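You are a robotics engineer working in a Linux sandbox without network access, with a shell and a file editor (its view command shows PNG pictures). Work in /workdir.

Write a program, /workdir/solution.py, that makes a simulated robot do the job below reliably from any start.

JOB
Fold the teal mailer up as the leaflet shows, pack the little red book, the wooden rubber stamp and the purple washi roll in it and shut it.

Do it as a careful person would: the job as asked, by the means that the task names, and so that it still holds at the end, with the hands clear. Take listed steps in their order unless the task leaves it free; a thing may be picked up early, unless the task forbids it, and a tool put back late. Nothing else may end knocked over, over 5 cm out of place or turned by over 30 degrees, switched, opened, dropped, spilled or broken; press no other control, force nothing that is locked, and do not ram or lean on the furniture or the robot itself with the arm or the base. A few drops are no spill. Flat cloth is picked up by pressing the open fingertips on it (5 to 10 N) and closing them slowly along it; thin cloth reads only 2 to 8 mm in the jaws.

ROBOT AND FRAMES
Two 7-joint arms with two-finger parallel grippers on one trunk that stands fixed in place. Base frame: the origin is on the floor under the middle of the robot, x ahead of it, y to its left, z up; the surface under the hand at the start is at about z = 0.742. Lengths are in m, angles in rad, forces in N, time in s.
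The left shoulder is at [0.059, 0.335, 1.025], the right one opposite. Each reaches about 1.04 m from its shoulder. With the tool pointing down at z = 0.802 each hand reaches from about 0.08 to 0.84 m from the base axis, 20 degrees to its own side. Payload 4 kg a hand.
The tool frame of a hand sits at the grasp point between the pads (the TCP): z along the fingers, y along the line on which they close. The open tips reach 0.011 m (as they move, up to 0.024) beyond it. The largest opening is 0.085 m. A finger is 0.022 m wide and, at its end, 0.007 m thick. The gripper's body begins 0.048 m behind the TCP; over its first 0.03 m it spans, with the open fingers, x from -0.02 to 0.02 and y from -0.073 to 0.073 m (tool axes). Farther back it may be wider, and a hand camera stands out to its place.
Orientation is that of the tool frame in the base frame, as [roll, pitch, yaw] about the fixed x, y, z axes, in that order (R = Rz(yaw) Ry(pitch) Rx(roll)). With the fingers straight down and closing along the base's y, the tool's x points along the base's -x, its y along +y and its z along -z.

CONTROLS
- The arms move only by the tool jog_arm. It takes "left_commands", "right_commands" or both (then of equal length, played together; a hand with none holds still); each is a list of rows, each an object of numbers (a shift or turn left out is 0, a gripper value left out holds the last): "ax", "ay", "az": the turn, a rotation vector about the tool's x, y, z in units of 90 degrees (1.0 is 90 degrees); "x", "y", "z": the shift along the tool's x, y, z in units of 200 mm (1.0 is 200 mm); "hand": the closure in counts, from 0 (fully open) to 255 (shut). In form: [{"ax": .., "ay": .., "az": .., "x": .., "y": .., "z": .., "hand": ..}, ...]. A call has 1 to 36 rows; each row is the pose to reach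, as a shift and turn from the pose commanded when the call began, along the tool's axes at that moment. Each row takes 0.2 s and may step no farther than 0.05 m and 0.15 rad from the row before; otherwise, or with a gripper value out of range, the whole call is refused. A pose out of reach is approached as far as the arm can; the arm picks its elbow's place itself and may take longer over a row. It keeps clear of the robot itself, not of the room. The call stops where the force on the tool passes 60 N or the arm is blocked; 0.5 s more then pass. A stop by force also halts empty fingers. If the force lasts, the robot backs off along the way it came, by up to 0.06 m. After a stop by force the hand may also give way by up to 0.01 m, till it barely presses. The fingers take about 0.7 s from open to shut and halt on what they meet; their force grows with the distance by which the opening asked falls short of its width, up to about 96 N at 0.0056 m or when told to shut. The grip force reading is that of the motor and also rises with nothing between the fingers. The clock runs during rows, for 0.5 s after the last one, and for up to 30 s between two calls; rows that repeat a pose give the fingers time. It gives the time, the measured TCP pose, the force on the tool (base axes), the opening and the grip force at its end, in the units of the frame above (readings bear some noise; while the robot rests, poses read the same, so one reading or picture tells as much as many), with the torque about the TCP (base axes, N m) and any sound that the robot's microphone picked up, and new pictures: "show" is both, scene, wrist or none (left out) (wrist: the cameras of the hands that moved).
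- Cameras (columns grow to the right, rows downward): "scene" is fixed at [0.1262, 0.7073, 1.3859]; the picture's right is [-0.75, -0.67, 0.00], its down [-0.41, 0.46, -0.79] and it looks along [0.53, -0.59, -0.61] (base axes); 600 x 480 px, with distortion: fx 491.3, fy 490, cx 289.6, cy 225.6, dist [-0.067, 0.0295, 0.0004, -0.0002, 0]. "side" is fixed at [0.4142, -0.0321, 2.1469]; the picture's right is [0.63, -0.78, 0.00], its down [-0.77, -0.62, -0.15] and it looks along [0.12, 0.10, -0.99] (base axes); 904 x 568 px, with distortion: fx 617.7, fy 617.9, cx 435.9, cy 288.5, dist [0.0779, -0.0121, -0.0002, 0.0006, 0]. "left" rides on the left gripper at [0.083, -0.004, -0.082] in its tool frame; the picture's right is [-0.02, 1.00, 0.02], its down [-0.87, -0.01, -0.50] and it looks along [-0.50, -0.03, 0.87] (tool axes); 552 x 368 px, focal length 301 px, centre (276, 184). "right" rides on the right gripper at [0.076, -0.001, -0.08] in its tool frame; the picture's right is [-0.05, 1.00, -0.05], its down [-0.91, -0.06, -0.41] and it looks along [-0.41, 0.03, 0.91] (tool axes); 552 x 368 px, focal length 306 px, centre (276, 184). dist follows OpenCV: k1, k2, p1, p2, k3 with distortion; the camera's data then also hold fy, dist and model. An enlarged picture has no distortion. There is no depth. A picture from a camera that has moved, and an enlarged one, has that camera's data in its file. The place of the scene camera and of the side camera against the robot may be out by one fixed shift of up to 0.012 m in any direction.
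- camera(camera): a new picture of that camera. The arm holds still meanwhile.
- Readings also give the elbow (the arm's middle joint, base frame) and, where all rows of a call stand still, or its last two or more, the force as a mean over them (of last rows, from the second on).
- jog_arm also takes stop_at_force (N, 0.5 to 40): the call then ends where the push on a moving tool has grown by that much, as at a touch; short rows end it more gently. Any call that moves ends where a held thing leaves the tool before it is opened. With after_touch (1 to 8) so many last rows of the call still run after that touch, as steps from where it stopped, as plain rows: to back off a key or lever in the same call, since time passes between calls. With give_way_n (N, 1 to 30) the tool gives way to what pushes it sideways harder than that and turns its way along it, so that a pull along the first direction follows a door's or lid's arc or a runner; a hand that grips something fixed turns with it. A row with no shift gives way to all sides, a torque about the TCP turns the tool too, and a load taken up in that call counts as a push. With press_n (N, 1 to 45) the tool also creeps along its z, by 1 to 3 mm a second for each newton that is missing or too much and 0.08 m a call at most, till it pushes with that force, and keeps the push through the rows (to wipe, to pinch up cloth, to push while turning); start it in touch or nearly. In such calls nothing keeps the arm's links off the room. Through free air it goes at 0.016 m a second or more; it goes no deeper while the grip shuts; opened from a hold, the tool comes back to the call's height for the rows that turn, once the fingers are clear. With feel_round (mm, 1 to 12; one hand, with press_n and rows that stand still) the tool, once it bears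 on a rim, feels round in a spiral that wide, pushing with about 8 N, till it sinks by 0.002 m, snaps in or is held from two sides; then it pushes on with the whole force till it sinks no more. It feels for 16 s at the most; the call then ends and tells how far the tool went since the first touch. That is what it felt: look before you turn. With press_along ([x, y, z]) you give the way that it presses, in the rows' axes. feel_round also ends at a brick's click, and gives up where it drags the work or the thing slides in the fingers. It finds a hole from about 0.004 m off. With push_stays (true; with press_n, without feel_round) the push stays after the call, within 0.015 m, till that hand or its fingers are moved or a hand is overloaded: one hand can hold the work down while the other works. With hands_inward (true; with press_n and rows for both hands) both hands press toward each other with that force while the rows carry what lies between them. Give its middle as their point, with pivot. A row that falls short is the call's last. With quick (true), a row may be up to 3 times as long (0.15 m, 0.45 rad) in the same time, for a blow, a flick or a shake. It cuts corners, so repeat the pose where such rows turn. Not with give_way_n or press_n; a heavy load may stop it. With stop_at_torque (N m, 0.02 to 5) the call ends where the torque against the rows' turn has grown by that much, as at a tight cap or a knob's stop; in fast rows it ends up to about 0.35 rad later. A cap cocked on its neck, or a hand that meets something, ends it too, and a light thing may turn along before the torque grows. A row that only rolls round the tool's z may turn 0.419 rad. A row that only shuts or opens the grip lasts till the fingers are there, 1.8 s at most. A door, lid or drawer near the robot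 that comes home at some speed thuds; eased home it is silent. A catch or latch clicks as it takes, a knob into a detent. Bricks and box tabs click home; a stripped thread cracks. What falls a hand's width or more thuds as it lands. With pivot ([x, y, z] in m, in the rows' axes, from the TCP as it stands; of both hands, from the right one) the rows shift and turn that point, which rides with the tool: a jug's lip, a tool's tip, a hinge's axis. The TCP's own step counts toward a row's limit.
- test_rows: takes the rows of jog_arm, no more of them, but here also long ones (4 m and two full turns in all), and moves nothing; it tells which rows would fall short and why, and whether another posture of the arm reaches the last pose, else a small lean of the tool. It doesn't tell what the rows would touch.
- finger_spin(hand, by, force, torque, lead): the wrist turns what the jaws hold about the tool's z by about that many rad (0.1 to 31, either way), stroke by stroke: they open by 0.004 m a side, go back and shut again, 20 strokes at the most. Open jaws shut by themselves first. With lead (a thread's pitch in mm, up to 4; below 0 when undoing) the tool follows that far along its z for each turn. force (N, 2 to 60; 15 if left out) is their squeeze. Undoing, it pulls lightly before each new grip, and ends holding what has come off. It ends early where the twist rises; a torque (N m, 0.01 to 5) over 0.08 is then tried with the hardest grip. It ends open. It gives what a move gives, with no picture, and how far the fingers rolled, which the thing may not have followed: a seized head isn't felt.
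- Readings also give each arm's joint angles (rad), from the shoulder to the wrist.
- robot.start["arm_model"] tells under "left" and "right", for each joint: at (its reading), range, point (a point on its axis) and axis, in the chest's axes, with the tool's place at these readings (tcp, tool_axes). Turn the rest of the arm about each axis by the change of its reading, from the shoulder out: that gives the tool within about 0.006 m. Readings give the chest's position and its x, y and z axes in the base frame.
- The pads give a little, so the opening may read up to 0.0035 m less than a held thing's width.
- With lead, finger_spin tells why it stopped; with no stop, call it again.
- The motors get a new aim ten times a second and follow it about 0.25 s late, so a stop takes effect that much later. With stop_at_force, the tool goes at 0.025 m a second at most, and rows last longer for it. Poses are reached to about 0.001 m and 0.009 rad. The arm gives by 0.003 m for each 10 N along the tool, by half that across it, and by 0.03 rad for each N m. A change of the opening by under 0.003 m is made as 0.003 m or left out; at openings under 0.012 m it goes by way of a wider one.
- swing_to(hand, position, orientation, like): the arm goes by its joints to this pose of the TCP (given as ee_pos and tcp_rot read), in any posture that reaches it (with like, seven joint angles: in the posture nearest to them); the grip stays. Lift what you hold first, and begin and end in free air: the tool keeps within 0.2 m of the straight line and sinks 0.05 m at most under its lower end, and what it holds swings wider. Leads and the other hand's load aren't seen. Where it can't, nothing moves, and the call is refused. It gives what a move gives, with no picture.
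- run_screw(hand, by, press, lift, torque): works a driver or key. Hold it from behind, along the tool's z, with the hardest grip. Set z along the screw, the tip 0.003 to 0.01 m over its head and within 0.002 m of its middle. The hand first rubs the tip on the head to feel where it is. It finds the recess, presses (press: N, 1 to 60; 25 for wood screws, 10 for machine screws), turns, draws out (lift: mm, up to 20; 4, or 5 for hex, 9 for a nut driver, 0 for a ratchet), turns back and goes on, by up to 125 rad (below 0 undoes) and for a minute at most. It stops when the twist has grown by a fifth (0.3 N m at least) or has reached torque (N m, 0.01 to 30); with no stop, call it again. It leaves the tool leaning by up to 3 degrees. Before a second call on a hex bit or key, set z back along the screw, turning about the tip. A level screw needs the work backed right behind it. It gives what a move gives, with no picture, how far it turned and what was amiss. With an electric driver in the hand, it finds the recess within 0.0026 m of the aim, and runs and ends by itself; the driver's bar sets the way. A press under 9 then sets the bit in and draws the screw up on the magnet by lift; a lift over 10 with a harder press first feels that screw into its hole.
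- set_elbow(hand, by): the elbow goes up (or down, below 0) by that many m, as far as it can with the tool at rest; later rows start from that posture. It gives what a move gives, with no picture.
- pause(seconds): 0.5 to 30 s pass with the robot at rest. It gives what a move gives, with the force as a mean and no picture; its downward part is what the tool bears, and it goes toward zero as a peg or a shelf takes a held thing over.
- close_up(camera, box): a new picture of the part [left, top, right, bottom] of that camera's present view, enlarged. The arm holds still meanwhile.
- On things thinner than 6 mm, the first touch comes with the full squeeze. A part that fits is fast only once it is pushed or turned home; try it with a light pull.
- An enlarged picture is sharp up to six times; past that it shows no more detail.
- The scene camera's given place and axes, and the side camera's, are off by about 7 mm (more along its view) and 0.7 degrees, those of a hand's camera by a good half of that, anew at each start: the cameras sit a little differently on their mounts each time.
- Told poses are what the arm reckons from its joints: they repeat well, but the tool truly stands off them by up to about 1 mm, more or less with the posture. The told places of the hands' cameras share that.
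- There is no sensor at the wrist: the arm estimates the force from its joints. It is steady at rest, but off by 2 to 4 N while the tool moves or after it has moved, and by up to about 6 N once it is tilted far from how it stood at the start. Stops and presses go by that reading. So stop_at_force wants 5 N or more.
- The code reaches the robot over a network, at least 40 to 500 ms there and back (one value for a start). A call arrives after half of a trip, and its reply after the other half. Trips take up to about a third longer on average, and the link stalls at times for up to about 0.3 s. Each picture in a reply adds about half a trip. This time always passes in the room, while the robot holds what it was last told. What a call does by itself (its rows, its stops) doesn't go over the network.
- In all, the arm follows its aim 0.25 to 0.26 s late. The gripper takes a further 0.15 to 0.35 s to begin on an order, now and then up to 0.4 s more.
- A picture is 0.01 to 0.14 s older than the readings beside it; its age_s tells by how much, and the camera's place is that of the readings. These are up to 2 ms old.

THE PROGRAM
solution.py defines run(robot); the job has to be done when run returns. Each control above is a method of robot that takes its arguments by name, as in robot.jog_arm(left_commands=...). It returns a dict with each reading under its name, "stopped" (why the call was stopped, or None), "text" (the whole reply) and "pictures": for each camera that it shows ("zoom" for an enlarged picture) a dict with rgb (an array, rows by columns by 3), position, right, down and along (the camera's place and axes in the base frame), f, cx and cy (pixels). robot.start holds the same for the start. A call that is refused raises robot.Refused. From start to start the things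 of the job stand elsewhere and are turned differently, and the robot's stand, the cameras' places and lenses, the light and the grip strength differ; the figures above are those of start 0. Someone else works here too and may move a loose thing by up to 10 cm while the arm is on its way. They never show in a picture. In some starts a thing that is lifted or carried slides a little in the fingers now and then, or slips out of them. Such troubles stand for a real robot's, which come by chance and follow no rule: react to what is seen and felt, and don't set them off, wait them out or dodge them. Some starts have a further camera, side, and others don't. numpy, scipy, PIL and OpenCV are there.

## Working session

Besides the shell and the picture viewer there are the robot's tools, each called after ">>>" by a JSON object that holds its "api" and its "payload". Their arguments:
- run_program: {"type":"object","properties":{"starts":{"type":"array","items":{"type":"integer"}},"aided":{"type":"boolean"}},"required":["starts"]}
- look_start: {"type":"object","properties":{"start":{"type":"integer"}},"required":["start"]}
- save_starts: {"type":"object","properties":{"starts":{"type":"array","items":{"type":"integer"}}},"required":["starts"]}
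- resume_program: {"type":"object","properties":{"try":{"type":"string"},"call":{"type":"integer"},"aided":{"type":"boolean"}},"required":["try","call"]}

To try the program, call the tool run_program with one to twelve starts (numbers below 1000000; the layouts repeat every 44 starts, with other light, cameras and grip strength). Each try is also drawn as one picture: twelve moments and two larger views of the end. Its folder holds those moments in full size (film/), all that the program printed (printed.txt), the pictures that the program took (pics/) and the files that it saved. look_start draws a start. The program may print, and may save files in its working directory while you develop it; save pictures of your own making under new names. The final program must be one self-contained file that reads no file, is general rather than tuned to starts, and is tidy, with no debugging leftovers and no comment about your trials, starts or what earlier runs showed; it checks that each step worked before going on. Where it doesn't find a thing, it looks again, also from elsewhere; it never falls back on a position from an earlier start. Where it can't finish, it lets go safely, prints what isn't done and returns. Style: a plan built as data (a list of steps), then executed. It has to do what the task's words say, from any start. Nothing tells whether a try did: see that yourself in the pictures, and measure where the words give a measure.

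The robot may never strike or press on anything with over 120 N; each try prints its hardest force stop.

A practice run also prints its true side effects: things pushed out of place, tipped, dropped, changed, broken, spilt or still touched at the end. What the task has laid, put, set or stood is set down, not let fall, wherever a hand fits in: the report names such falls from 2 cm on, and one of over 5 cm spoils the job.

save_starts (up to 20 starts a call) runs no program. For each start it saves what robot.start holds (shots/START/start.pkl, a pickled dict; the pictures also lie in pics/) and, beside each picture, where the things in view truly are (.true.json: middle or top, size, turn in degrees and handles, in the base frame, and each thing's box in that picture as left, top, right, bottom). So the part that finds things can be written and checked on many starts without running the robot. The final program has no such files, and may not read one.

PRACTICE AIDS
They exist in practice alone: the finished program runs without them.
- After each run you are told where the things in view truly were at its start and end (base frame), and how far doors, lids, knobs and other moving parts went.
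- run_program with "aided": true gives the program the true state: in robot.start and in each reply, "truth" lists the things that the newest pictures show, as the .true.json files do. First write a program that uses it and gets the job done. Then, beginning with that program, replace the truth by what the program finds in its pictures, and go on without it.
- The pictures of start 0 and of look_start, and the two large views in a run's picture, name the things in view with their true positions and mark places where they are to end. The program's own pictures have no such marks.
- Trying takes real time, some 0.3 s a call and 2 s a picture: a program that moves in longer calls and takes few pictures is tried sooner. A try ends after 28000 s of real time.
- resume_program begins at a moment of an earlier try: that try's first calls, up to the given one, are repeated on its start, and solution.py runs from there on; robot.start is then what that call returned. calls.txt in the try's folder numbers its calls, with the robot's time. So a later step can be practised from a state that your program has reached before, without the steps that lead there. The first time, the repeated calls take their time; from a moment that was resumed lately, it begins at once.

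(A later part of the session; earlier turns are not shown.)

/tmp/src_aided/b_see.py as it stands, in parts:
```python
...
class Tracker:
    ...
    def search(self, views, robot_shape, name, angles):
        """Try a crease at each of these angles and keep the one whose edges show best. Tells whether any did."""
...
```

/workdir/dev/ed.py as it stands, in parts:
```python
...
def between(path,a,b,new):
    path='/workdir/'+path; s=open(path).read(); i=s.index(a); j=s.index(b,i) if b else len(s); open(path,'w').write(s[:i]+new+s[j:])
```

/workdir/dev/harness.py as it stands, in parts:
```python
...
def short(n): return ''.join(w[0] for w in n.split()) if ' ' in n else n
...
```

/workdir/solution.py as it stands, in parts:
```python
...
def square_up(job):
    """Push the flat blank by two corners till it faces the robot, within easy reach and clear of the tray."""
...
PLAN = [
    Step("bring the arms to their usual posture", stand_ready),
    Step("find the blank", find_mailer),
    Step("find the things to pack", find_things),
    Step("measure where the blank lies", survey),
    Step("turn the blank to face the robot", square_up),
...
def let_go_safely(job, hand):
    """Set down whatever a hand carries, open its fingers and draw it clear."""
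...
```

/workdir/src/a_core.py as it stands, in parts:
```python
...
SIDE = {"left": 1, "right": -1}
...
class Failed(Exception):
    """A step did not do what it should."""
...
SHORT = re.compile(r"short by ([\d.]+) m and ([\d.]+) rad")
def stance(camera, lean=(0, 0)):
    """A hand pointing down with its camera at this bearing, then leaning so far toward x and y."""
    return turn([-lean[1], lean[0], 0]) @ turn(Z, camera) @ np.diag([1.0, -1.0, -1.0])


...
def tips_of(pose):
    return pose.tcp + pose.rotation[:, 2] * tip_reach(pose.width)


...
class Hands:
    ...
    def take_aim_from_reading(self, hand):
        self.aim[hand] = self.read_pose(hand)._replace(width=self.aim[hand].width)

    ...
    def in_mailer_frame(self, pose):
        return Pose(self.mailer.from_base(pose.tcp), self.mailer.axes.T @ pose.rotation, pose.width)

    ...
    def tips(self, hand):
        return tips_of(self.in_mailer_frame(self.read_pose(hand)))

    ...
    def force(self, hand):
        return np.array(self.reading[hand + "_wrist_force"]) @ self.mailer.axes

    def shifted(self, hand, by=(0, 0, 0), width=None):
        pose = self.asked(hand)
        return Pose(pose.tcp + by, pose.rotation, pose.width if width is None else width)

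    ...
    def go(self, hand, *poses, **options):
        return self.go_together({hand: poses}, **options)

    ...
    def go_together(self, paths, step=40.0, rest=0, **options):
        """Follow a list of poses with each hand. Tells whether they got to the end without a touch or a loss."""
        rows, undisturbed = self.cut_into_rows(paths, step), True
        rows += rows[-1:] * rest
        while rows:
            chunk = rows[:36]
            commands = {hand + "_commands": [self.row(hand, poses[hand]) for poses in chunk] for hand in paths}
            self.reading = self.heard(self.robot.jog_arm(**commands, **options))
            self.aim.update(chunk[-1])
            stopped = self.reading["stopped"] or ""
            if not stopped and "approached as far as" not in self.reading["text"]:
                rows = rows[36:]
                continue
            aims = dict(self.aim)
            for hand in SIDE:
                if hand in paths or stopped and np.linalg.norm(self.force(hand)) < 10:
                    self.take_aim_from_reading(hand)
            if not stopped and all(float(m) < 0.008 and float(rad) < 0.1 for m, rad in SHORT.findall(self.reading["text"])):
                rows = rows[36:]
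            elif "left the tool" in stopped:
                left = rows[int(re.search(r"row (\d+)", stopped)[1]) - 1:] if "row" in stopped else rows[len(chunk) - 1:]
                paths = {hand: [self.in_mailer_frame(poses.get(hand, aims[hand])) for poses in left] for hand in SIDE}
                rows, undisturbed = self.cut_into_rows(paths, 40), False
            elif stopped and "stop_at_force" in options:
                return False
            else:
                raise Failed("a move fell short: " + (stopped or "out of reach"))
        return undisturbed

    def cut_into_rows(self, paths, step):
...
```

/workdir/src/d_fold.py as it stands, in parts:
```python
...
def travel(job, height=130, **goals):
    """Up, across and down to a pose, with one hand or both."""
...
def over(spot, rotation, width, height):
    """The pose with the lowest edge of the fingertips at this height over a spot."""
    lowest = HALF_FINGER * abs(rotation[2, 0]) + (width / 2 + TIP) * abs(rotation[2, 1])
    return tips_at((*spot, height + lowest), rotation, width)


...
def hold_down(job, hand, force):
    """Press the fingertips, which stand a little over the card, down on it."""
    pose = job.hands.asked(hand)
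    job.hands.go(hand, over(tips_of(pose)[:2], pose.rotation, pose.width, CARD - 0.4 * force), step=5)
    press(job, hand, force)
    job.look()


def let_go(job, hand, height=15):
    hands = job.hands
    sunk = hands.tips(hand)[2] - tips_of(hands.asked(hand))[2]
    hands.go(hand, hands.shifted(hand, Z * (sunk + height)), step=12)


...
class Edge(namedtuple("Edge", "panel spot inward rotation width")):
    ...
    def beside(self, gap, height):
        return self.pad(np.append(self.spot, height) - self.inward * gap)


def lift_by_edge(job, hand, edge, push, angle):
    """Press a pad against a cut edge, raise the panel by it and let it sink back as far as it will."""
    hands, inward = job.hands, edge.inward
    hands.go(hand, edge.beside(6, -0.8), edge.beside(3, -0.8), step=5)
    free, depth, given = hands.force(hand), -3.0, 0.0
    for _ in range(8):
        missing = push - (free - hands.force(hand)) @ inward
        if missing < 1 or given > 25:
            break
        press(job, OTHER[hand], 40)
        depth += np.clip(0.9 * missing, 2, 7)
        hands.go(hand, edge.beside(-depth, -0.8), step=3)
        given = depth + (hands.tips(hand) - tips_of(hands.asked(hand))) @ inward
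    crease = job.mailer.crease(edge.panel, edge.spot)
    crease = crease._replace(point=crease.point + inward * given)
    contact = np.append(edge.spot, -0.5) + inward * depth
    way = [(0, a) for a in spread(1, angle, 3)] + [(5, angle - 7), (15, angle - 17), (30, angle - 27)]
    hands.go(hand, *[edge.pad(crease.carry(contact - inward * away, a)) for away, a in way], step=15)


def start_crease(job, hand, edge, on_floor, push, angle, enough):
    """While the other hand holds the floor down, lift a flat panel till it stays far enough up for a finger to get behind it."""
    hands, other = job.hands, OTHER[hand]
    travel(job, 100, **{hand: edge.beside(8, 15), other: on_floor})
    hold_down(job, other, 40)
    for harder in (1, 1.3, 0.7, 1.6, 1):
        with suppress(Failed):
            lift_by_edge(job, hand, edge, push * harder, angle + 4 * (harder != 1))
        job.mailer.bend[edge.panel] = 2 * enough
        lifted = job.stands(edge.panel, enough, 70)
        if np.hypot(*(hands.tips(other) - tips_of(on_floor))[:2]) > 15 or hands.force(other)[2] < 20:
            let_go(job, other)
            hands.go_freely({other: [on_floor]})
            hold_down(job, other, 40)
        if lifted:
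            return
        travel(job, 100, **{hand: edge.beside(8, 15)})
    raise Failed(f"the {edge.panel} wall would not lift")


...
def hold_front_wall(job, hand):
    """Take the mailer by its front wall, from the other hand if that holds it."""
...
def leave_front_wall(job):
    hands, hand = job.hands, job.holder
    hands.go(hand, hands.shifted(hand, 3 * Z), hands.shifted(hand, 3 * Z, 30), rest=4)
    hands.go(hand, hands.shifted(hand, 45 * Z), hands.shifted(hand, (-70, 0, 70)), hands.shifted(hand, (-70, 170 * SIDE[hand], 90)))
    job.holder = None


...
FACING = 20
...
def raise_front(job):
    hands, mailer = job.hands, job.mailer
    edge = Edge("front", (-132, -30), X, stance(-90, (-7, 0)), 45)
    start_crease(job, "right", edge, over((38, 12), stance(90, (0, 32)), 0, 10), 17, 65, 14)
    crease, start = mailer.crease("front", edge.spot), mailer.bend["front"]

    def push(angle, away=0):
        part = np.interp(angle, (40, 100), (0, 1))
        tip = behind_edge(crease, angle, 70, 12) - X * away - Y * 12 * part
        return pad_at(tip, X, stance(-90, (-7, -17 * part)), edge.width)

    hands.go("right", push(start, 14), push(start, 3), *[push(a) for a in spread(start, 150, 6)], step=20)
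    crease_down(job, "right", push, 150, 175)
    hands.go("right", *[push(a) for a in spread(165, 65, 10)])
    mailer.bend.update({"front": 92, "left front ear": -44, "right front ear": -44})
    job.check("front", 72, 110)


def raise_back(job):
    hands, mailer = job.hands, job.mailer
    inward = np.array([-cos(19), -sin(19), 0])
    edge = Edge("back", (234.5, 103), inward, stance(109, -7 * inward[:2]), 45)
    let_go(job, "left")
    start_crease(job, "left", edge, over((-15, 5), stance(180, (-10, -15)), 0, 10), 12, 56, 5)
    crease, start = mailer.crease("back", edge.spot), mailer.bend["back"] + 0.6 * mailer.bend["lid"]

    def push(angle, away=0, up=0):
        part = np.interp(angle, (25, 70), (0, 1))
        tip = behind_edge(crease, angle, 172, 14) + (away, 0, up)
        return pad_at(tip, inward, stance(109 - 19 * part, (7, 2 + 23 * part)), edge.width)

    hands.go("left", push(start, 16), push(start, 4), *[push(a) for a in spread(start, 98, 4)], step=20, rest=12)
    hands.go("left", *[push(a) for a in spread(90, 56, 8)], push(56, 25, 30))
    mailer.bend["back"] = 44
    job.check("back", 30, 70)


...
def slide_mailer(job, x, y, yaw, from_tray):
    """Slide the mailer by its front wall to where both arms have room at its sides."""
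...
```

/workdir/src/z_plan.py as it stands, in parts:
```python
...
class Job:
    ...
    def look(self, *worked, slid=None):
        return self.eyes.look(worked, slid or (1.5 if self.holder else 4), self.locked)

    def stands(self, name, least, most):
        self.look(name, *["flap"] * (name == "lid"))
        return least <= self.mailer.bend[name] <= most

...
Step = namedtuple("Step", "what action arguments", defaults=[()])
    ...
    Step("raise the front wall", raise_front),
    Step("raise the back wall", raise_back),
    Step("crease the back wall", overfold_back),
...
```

```bash
cd /workdir && cat > /tmp/e.py <<'EOF'
import sys; sys.path.insert(0,'dev'); from ed import *
between('src/a_core.py','''            stopped = self.reading["stopped"] or ""''','''        return undisturbed''','''            stopped, short = self.reading["stopped"] or "", SHORT.search(self.reading["text"])
            if not stopped and not short:
                rows = rows[36:]
                continue
            aims = dict(self.aim)
            for hand in SIDE:
                if hand in paths or stopped and np.linalg.norm(self.force(hand)) < 10:
                    self.take_aim_from_reading(hand)
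            if "left the tool" in stopped:
                row = re.search(r"row (\\d+)", stopped)
                rows, undisturbed = rows[(int(row[1]) if row else len(chunk)) - 1:], False
            elif stopped and "stop_at_force" in options:
                return False
            elif stopped or float(short[2]) > 0.008 or float(short[3]) > 0.12:
                raise Failed("a move fell short: " + (stopped or "out of reach"))
            else:
                rows = rows[int(short[1]):]
            paths = {hand: [self.in_mailer_frame(poses.get(hand, aims[hand])) for poses in rows] for hand in (SIDE if stopped else paths)}
            rows = self.cut_into_rows(paths, 40)
''')
sub('src/a_core.py','''SHORT = re.compile(r"short by ([\\d.]+) m and ([\\d.]+) rad")''','''SHORT = re.compile(r"as far as the arm can: row (\\d+).*?short by ([\\d.]+) m and ([\\d.]+) rad")''')
sub('src/d_fold.py','''    """Press a pad against a cut edge, raise the panel by it and let it sink back as far as it will."""''','''    """Press a pad against a cut edge, raise the panel by it and let it sink back as far as it will."""''',
'''    for harder in (1, 1.3, 0.7, 1.6, 1):
        with suppress(Failed):
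            lift_by_edge(job, hand, edge, push * harder, angle + 4 * (harder != 1))
        job.mailer.bend[edge.panel] = 2 * enough
        lifted = job.stands(edge.panel, enough, 70)
        if np.hypot(*(hands.tips(other) - tips_of(on_floor))[:2]) > 15 or hands.force(other)[2] < 20:
''','''    for attempt in range(5):
        place = job.mailer.origin.copy()
        with suppress(Failed):
            lift_by_edge(job, hand, edge, push, angle + 4 * (attempt > 0))
        job.mailer.bend[edge.panel] = 2 * enough
        lifted = job.stands(edge.panel, enough, 70)
        slid = np.linalg.norm(job.mailer.origin - place) > 16
        if slid or hands.force(other)[2] < 20:
''','''            return
        travel(job, 100, **{hand: edge.beside(8, 15)})
''','''            return
        push *= 0.7 if slid or push > 20 else 1.3
        travel(job, 100, **{hand: edge.beside(8, 15)})
''','if missing < 1 or given > 25','if missing < 1 or given > 18','over((38, 12), stance(90','over((42, 12), stance(90',
'''def raise_back(job):
    hands, mailer = job.hands, job.mailer
''','''def straighten(job):
    """A slippery blank turns while its front wall is bent: turn it back by that wall."""
    let_go(job, "left")
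    if abs(job.mailer.yaw - FACING) > 3.5:
        job.hands.go("left", job.hands.shifted("left", (40, 60, 100)), job.hands.shifted("left", (60, 200, 120)))
        job.hands.go("right", job.hands.shifted("right", (-40, 0, 80)))
        job.look("front")
        hold_front_wall(job, "right")
        slide_mailer(job, *job.mailer.origin[:2], FACING, 0)
        leave_front_wall(job)


def raise_back(job):
    hands, mailer = job.hands, job.mailer
''','''    let_go(job, "left")
    start_crease(job, "left"''','''    start_crease(job, "left"''')
sub('src/z_plan.py','''    Step("raise the back wall", raise_back),''','''    Step("set the blank straight again", straighten),
    Step("raise the back wall", raise_back),''')
sub('dev/n','n[5],n[6],"looks",k[4],k[5],k[6],k[10],k[12],k[15],k[18],k[25],k[27]','n[5],n[7],"looks",k[4],k[5],k[6]+0,k[7],k[11],k[13],k[16],k[19],k[26],k[28]','(7|15|18)','(8|16|19)')
EOF
python3 /tmp/e.py; SIDE=1 dev/b2; for a in "430 230 20" "430 230 23.4" "480 230 23.4" "520 210 23.4" "450 290 23.4"; do echo "# $a"; python3 dev/dry.py $a 5 7 | awk '/^7 /{p=1} p' | grep -i "short\|lim\|j[0-9]" | head -3| cut -c1-160; done; python3 dev/dry.py 470 230 30 5 6 | tail -8; sed -n 70,83p dev/dry.py | cut -c1-200
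```

```text
# 430 230 20
# 430 230 23.4
# 480 230 23.4
# 520 210 23.4
# 450 290 23.4
6 set the blank straight again
  t= 65.9 l n= 4 j6=0.09 floor:0(pad1@0)
  t= 76.5 r n=13 front:-5(pad-1@8)
  t= 77.6 r n= 1 front:-5(pad-1@0)
  t= 78.7 r n= 1 front:-5(pad-1@0)
  t= 80.4 r n= 4 front:-4(pad1@0)
  t= 82.5 r n= 6 front:-5(pad-1@0)
time 85.19999999999999
            q[2]-=low
            if s.anchor[h] is None: s.anchor[h]=p.copy()
            d=(p-s.anchor[h])*[1,1,0]; n=np.linalg.norm(d)
            if n>6: q-=d/n*(n-6)*0.8
        else: s.anchor[h]=None
        s.pose[h]=[q,R,w]
    def reply(s):
        r={'stopped':None,'text':'click','clock':round(s.t,1),'pictures':{}}
        for h,(p,R,w) in s.pose.items():
            r.update({h+'_ee_pos':p/1000,h+'_tcp_rot':Rot.from_matrix(R).as_euler('xyz'),h+'_gripper_width':(2.7 if abs(w-.7)<.1 else w)/1000,h+'_gripper_force':20,h+'_elbow':[0,0,2],h+'_wrist_force':
        return r
    def pause(s,seconds): s.t+=seconds; return s.reply()
    def jog_arm(s,left_commands=None,right_commands=None,**kw):
        C={h:c for h,c in (('left',left_commands),('right',right_commands)) if c}; base={h:list(s.cmd[h]) for h in C}; M=s.job.mailer
```

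```bash
cd /workdir && cat > /tmp/e.py <<'EOF'
import sys; sys.path.insert(0,'dev'); from ed import *
sub('src/d_fold.py','''    for attempt in range(5):
        place = job.mailer.origin.copy()
''','''    place = job.mailer.origin.copy()
    for attempt in range(5):
''','''            hold_down(job, other, 40)
        if lifted''','''            hold_down(job, other, 40)
            place = job.mailer.origin.copy()
        if lifted''')
EOF
python3 /tmp/e.py; SIDE=1 dev/b2 37:19 5; python3 dev/dry.py 470 240 20 0 31 | tail -1
```

```text
resume 037_start19 call 16
time 601.7000000000003
```

>>> {"api": "resume_program", "payload": {"try": "037_start19", "call": 16, "aided": true}}

```text
start 19: the program ran to its end; ended at 690 s after 367 calls; force stops 0; side effects: none; picture: runs/040_start19/film.png
truly, at the start (base frame, m): teal mailer middle [0.447, 0.197, 0.748], turned -101.0 degrees; little red book middle [0.518, -0.193, 0.761], turned 11.0 degrees; teal mailer inside top [0.451, 0.196, 0.749], turned -101.0 degrees; wooden rubber stamp middle [0.434, -0.196, 0.761], turned -85.0 degrees; purple washi roll middle [0.362, -0.186, 0.76], turned -4.0 degrees; teal mailer back wall middle [0.541, 0.179, 0.748], turned to -0.0 degrees (shut 90.0, open 0.0); teal mailer left back ear middle [0.562, 0.299, 0.748], turned to 0.0 degrees (shut 90.0, open 0.0); teal mailer left outer wall middle [0.472, 0.33, 0.748], turned to -0.0 degrees (shut 90.0, open 0.0); order board middle [0.432, -0.212, 0.754], turned -93.0 degrees; teal mailer lid middle [0.633, 0.162, 0.748], turned to -0.0 degrees (shut 90.0, open 0.0); teal mailer front wall middle [0.353, 0.215, 0.748], turned to 0.0 degrees (shut 90.0, open 0.0); teal mailer left wall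 top middle [0.479, 0.369, 0.748], turned to 0.0 degrees (shut 90.0, open 0.0); teal mailer right back ear middle [0.517, 0.06, 0.748], turned to 0.0 degrees (shut 90.0, open 0.0); teal mailer left lid wing middle [0.654, 0.274, 0.748], turned to 0.0 degrees (shut 90.0, open 0.0); teal mailer left front ear middle [0.377, 0.334, 0.748], turned to -0.0 degrees (shut 90.0, open 0.0); teal mailer right outer wall middle [0.422, 0.065, 0.748], turned to -0.0 degrees (shut 90.0, open 0.0)
truly, at the end (base frame, m): teal mailer middle [0.495, 0.204, 0.748], turned -92.0 degrees; little red book middle [0.504, 0.251, 0.757], turned 175.0 degrees; teal mailer inside top [0.499, 0.204, 0.749], turned -92.0 degrees; wooden rubber stamp middle [0.472, 0.178, 0.758], turned -91.0 degrees; purple washi roll middle [0.522, 0.173, 0.757], turned 24.0 degrees; teal mailer left wall top middle [0.498, 0.3, 0.821], turned to 86.6 degrees (shut 90.0, open 0.0); teal mailer right wall top middle [0.492, 0.109, 0.821], turned to 86.6 degrees (shut 90.0, open 0.0); teal mailer left lid wing middle [0.5, 0.29, 0.791], turned to 93.6 degrees (shut 90.0, open 0.0); teal mailer lid middle [0.496, 0.204, 0.819], turned to 91.5 degrees (shut 90.0, open 0.0); teal mailer left front ear middle [0.465, 0.301, 0.783], turned to 89.5 degrees (shut 90.0, open 0.0); teal mailer right back ear middle [0.524, 0.108, 0.783], turned to 89.5 degrees (shut 90.0, open 0.0); teal mailer left inner wall middle [0.498, 0.296, 0.785], turned to 92.8 degrees (shut 90.0, open 0.0); teal mailer left outer wall middle [0.498, 0.303, 0.785], turned to 89.6 degrees (shut 90.0, open 0.0); teal mailer right outer wall middle [0.492, 0.106, 0.785], turned to 89.6 degrees (shut 90.0, open 0.0); teal mailer left back ear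 middle [0.53, 0.298, 0.783], turned to 89.5 degrees (shut 90.0, open 0.0); teal mailer right lid wing middle [0.494, 0.119, 0.791], turned to 93.4 degrees (shut 90.0, open 0.0)
truly, parts that move: teal mailer back wall turns from 90 (shut) to 0 (open) degrees: -0 at the start, -0 to 162.5 on the way, 90.8 at the end; teal mailer left back ear turns from 90 (shut) to 0 (open) degrees: 0 at the start, -78.3 to 165.7 on the way, 89.5 at the end; teal mailer left outer wall turns from 90 (shut) to 0 (open) degrees: -0 at the start, -0 to 90.4 on the way, 89.6 at the end; teal mailer lid turns from 90 (shut) to 0 (open) degrees: -0 at the start, -25.3 to 91.5 on the way, 91.5 at the end; teal mailer front wall turns from 90 (shut) to 0 (open) degrees: 0 at the start, 0 to 161.7 on the way, 89.4 at the end; teal mailer left wall top turns from 90 (shut) to 0 (open) degrees: 0 at the start, 0 to 98.9 on the way, 86.6 at the end; teal mailer right back ear turns from 90 (shut) to 0 (open) degrees: 0 at the start, -78.3 to 161.7 on the way, 89.5 at the end; teal mailer left lid wing turns from 90 (shut) to 0 (open) degrees: 0 at the start, 0 to 159.8 on the way, 93.6 at the end
```

```bash
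cd /workdir; dev/s 40 19 5 7 | grep -v "crease_down\|press\|hold_down" | cut -c1-125 | awk '/lift_by_edge/{a=b;b=$0;next} {if(b!=""){print a; b=""}; print}' | head -40; dev/n 40
```

```text
# 040_start19
== 5 raise the front wall
17 32s go_freely L(41.7 11.6 15.4) e(-0.2 -0.4 -0.4) F(-1 0 0) w0.0 R(-117.7 -29.4 17.9) e(-0.0 0.6 0.2) F(-1 0 -1) w45.1
22 LOOK(0 0 0) 0.99 zerr-0.7
28 43s lift_by_edge lF(4 4 37) R(-95.6 -29.6 3.0) e(-11.4 0.5 0.8) F(-17 -4 9) w47.2 g10
32 LOOK(14 -1 2) 1.00 front=25
33 57s raise_front lF(5 4 37) R(8.8 -41.4 41.0) e(-3.6 1.1 6.4) F(-10 -1 9) w46.4 g5
40 75s raise_front lF(5 4 37) R(-68.1 -34.9 55.6) e(-0.6 0.2 0.5) F(0 0 -1) w45.1
43 LOOK(0 0 0) 0.98 front=98 lfe=-44 rfe=-44
== 6 set the blank straight again
44 78s let_go L(28.5 12.8 23.1) e(-0.0 0.2 -0.2) F(0 0 -1) w0.0
== 7 raise the back wall
45 86s go_freely L(220.9 98.2 100.3) e(0.0 -0.1 0.1) F(-1 -1 -1) w46.1 R(-14.5 5.1 100.0) e(0.6 0.1 0.0) F(-1 0 1) w0.0
46 87s go_freely L(220.4 98.2 17.3) e(-0.4 -0.1 -0.6) F(-1 -1 0) w46.1 R(-14.4 5.6 13.4) e(0.6 0.6 -0.3) F(-1 1 -2) w0.0
53 LOOK(-1 2 0) 1.00
56 97s lift_by_edge L(212.4 95.3 4.9) e(7.8 2.7 2.7) F(13 2 0) w47.2 g7 rF(-8 -7 39)
60 LOOK(0 1 0) 0.97
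61 107s go_freely L(221.2 97.9 18.7) e(0.2 -0.4 0.8) F(1 -1 -1) w46.1 rF(-8 -7 38)
65 112s lift_by_edge L(211.1 95.0 6.3) e(9.8 3.6 4.0) F(17 3 -1) w47.7 g10 rF(-8 -7 39)
69 LOOK(0 0 0) 0.98 back=11 lid=4[8]
70 127s raise_back L(16.0 103.3 160.9) e(-0.2 -0.5 -0.0) F(2 0 -2) w46.1 rF(-8 -6 38)
71 129s raise_back L(16.0 103.3 160.9) e(-0.2 -0.5 -0.0) F(2 0 -2) w46.1 rF(-8 -6 38)
72 131s raise_back L(159.0 101.2 162.8) e(-0.3 -0.2 0.0) F(0 0 -2) w46.1 rF(-8 -6 38)
75 LOOK(0 0 0) 0.99 back=40 lid=8[11]
#### 19
lift calls 7 9 looks 3 0 4 4 3 2 2 2 2 t 689s
```

```bash
cd /workdir && cat > dev/x1.py <<'EOF'

def _sq(job):
    global FACING
    FACING=29; square_up(job); FACING=20
PLAN[4]=Step('turned too far',_sq)
def _giveup(job):
    hold_front_wall(job,'right')
    for hand in sorted(SIDE, key=lambda hand: hand == job.holder): let_go_safely(job,hand)
    job.look()
PLAN[9]=Step('give up',_giveup)
EOF
SIDE=1 dev/b2 37:19 4 9; cat dev/x1.py >> solution.py
```

```text
resume 037_start19 call 11
```

>>> {"api": "resume_program", "payload": {"try": "037_start19", "call": 11, "aided": true}}

```text
start 19: the program ran to its end; ended at 238 s after 125 calls; force stops 0; side effects: none; picture: runs/041_start19/film.png
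truly, at the start (base frame, m): teal mailer middle [0.447, 0.197, 0.748], turned -101.0 degrees; little red book middle [0.518, -0.193, 0.761], turned 11.0 degrees; teal mailer inside top [0.451, 0.196, 0.749], turned -101.0 degrees; wooden rubber stamp middle [0.434, -0.196, 0.761], turned -85.0 degrees; purple washi roll middle [0.362, -0.186, 0.76], turned -4.0 degrees; teal mailer back wall middle [0.541, 0.179, 0.748], turned to -0.0 degrees (shut 90.0, open 0.0); teal mailer left back ear middle [0.562, 0.299, 0.748], turned to 0.0 degrees (shut 90.0, open 0.0); teal mailer left outer wall middle [0.472, 0.33, 0.748], turned to -0.0 degrees (shut 90.0, open 0.0); order board middle [0.432, -0.212, 0.754], turned -93.0 degrees; teal mailer lid middle [0.633, 0.162, 0.748], turned to -0.0 degrees (shut 90.0, open 0.0); teal mailer front wall middle [0.353, 0.215, 0.748], turned to 0.0 degrees (shut 90.0, open 0.0); teal mailer left wall top middle [0.479, 0.369, 0.748], turned to 0.0 degrees (shut 90.0, open 0.0); teal mailer right back ear middle [0.517, 0.06, 0.748], turned to 0.0 degrees (shut 90.0, open 0.0); teal mailer left lid wing middle [0.654, 0.274, 0.748], turned to 0.0 degrees (shut 90.0, open 0.0); teal mailer left front ear middle [0.377, 0.334, 0.748], turned to -0.0 degrees (shut 90.0, open 0.0); teal mailer right outer wall middle [0.422, 0.065, 0.748], turned to -0.0 degrees (shut 90.0, open 0.0)
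truly, at the end (base frame, m): teal mailer middle [0.43, 0.211, 0.748], turned -63.0 degrees; little red book middle [0.518, -0.193, 0.761], turned 11.0 degrees; teal mailer inside top [0.434, 0.213, 0.749], turned -63.0 degrees; wooden rubber stamp middle [0.434, -0.196, 0.761], turned -85.0 degrees; purple washi roll middle [0.362, -0.186, 0.76], turned -4.0 degrees; teal mailer right wall top middle [0.508, 0.055, 0.748], turned to -0.2 degrees (shut 90.0, open 0.0); teal mailer right inner wall middle [0.526, 0.02, 0.748], turned to 0.1 degrees (shut 90.0, open 0.0); teal mailer right outer wall middle [0.491, 0.091, 0.748], turned to 0.0 degrees (shut 90.0, open 0.0); teal mailer right back ear middle [0.545, 0.136, 0.784], turned to -27.3 degrees (shut 90.0, open 0.0); teal mailer right front ear middle [0.409, 0.072, 0.78], turned to -41.9 degrees (shut 90.0, open 0.0); teal mailer right lid wing middle [0.525, 0.131, 0.878], turned to 0.1 degrees (shut 90.0, open 0.0); teal mailer tuck flap middle [0.467, 0.23, 0.968], turned to 1.1 degrees (shut 90.0, open 0.0); teal mailer lid middle [0.474, 0.233, 0.878], turned to 0.8 degrees (shut 90.0, open 0.0); teal mailer back wall middle [0.481, 0.237, 0.784], turned to 94.0 degrees (shut 90.0, open 0.0); teal mailer front wall middle [0.373, 0.183, 0.784], turned to 81.8 degrees (shut 90.0, open 0.0); teal mailer left lid wing middle [0.423, 0.335, 0.878], turned to 0.1 degrees (shut 90.0, open 0.0)
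truly, parts that move: teal mailer back wall turns from 90 (shut) to 0 (open) degrees: -0 at the start, -0 to 157.5 on the way, 94 at the end; teal mailer left back ear turns from 90 (shut) to 0 (open) degrees: 0 at the start, -59.5 to 0.1 on the way, -59.5 at the end; teal mailer left outer wall turns from 90 (shut) to 0 (open) degrees: -0 at the start, -0 to -0 on the way, 0 at the end; teal mailer lid turns from 90 (shut) to 0 (open) degrees: -0 at the start, -15.7 to 20.3 on the way, 0.8 at the end; teal mailer front wall turns from 90 (shut) to 0 (open) degrees: 0 at the start, 0 to 161.8 on the way, 81.8 at the end; teal mailer left wall top turns from 90 (shut) to 0 (open) degrees: 0 at the start, 0 to 0 on the way, -0 at the end; teal mailer right back ear turns from 90 (shut) to 0 (open) degrees: 0 at the start, -59.5 to 0.2 on the way, -27.3 at the end; teal mailer left lid wing turns from 90 (shut) to 0 (open) degrees: 0 at the start, 0 to 5 on the way, 0.1 at the end
EXC 8 the back panel stands at 110 degrees
```

```bash
cd /workdir && dev/s 41 19 6 8 | grep -v "press\|hold_down\|lift_by\|go_freely" | cut -c1-135 | awk '/crease_down/{b=$0;next} {if(b!=""){print b; b=""}; print}' | head -50; for d in runs/03[67]_* runs/04*; do echo $d $(awk '/^== /{s=$3$4$5} s=="creasetheback" && /LOOK/{l=$0} s=="raisethefront" && /LOOK/{f=$0} END{print f; print l}' $d/log.txt | grep -o " 0\.[0-9][0-9] \|front=[^ ]*\|back=[^ ]*\|lid=[^ ]*\|[lr]be=[^ ]*\]"); done
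```

```text
# 041_start19
== 6 set the blank straight again
63 104s let_go L(37.5 13.3 23.6) e(-0.2 -0.1 0.3) F(0 -2 0) w0.0
64 107s straighten L(96.8 213.6 143.6) e(-0.9 0.2 0.3) F(0 -1 -2) w0.0
65 108s straighten R(-107.8 -35.1 133.8) e(0.2 -0.3 -1.2) F(1 0 -2) w45.1
68 LOOK(-3 1 0) 0.99
69 113s hold_front_wall R(-64.8 -42.4 45.1) e(-0.2 -0.3 -0.0) F(1 -2 -1) w45.1
70 119s hold_front_wall R(-60.1 -42.2 45.0) e(-0.4 -0.3 0.1) F(0 -1 -2) w2.9 g48
71 120s hold_front_wall R(-59.6 -42.1 45.0) e(0.1 -0.1 4.1) F(-1 -2 4) w2.9 g48
74 LOOK(1 0 -1) 0.99 front=90
75 122s slide_mailer R(-60.1 -42.6 45.1) e(0.2 -0.0 0.1) F(0 -1 -2) w2.9 g48
76 123s slide_mailer R(-59.7 -42.2 45.4) e(0.5 0.4 4.4) F(1 -1 3) w2.9 g48
79 LOOK(1 0 0) 0.99 rfe=-47
80 127s leave_front_wall R(-60.9 -43.3 44.7) e(0.1 0.2 0.1) F(2 0 -1) w30.1
81 130s leave_front_wall R(-131.0 -213.4 134.0) e(0.0 0.1 -0.6) F(0 1 -1) w30.1
== 7 raise the back wall
91 LOOK(3 2 0) 1.00
98 LOOK(0 1 0) 0.97
106 LOOK(0 0 0) 0.98 back=11 lid=4[8]
107 180s raise_back L(16.4 102.9 160.6) e(0.1 -0.5 -0.0) F(1 0 -2) w43.5 rF(-8 -7 42)
108 182s raise_back L(16.3 102.9 160.5) e(0.0 -0.5 -0.1) F(1 0 -2) w43.5 rF(-8 -7 42)
109 184s raise_back L(159.6 100.8 162.2) e(0.4 -0.3 -0.2) F(0 -1 -2) w43.5 rF(-7 -7 41)
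112 LOOK(0 0 0) 0.99 back=41 lid=8
== 8 crease the back wall
113 187s let_go R(-17.2 1.8 20.1) e(0.7 -0.0 0.1) F(-1 0 -1) w0.0
120 LOOK(-1 -1 0) 0.92 lfe=-47
121 207s overfold_back L(27.3 10.2 52.5) e(0.1 0.2 -0.4) F(1 0 0) w0.0 rF(-4 -3 22)
131 232s crease_down L(8.0 8.8 20.1) e(8.5 -1.1 15.1) F(7 0 29) w0.0 rF(-2 -2 20)
132 235s overfold_back L(161.2 9.7 211.8) e(0.5 -0.3 0.2) F(-1 0 -2) w0.0 rF(-2 -2 21)
133 237s let_go R(1.1 -170.3 23.2) e(0.6 0.2 0.3) F(0 -2 0) w68.8
   LOST
136 LOOK(-20 1 6) 0.81 front=82 back=110[94] lid=-10[1] lbe=-45 rfe=-43 rbe=-45[-27]
^^^^^^^^^^^^^^^^
  File "solution.py", line 1528, in check
    raise Failed(f"the {name} panel stands at {self.mailer.bend[name]:.0f} degrees")
<run_path>.Failed: the back panel stands at 110 degrees

runs/036_start11 0.99 front=98 0.87 front=97[82] back=101 lid=-8[-4]
runs/036_start12 0.98 front=97 0.85 front=96[82] back=101 lid=-9
runs/036_start13 0.98 front=97 0.84 front=96[82] back=103[100] lid=-8[-4]
runs/036_start14
runs/036_start15 front=98 0.88 front=97[82] back=102 lid=-8[-5]
runs/036_start16 0.99 front=98 0.84 front=94[82] back=101 lid=-7[-4]
runs/036_start2 0.94 front=98 0.84 front=94[82] back=102 lid=-8[-5]
runs/036_start8 0.99 front=98 0.79 front=97[82] back=101 lid=-8[-5]
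runs/037_start10 front=98 0.90 front=96[82] back=102 lid=-8[-4]
runs/037_start14 0.98 front=98 0.82 front=95[82] back=100 lid=-9
runs/037_start15 front=98 0.87 front=97[82] back=101 lid=-9
runs/037_start17 0.98 front=98 0.98 back=95 lid=-14
runs/037_start18 front=98 0.88 front=88[82] back=102[100] lid=-8[-4]
runs/037_start19 0.89 front=47
runs/037_start20 0.97 front=98 0.87 front=97[82] back=101 lid=-8[-5]
runs/037_start21 0.99 front=98 0.84 front=97[82] back=99 lid=-10
runs/037_start22 0.99 front=97 0.81 front=97[82] back=102[99] lid=-8[-2] rbe=-43[-41]
runs/037_start23 front=98 0.74 front=86[82] back=99[93] lid=-9[3] rbe=-45[-22]
runs/037_start24 0.98 front=98 0.86 front=98[82] back=101 lid=-8[-5]
runs/037_start5 0.96 front=97 0.69 front=97[82] back=100 lid=-8
runs/040_start19 0.98 front=98 0.92 front=89[82] back=100 lid=-8
runs/041_start19 0.98 front=98 0.81 front=82 back=110[94] lid=-10[1] rbe=-45[-27]
```

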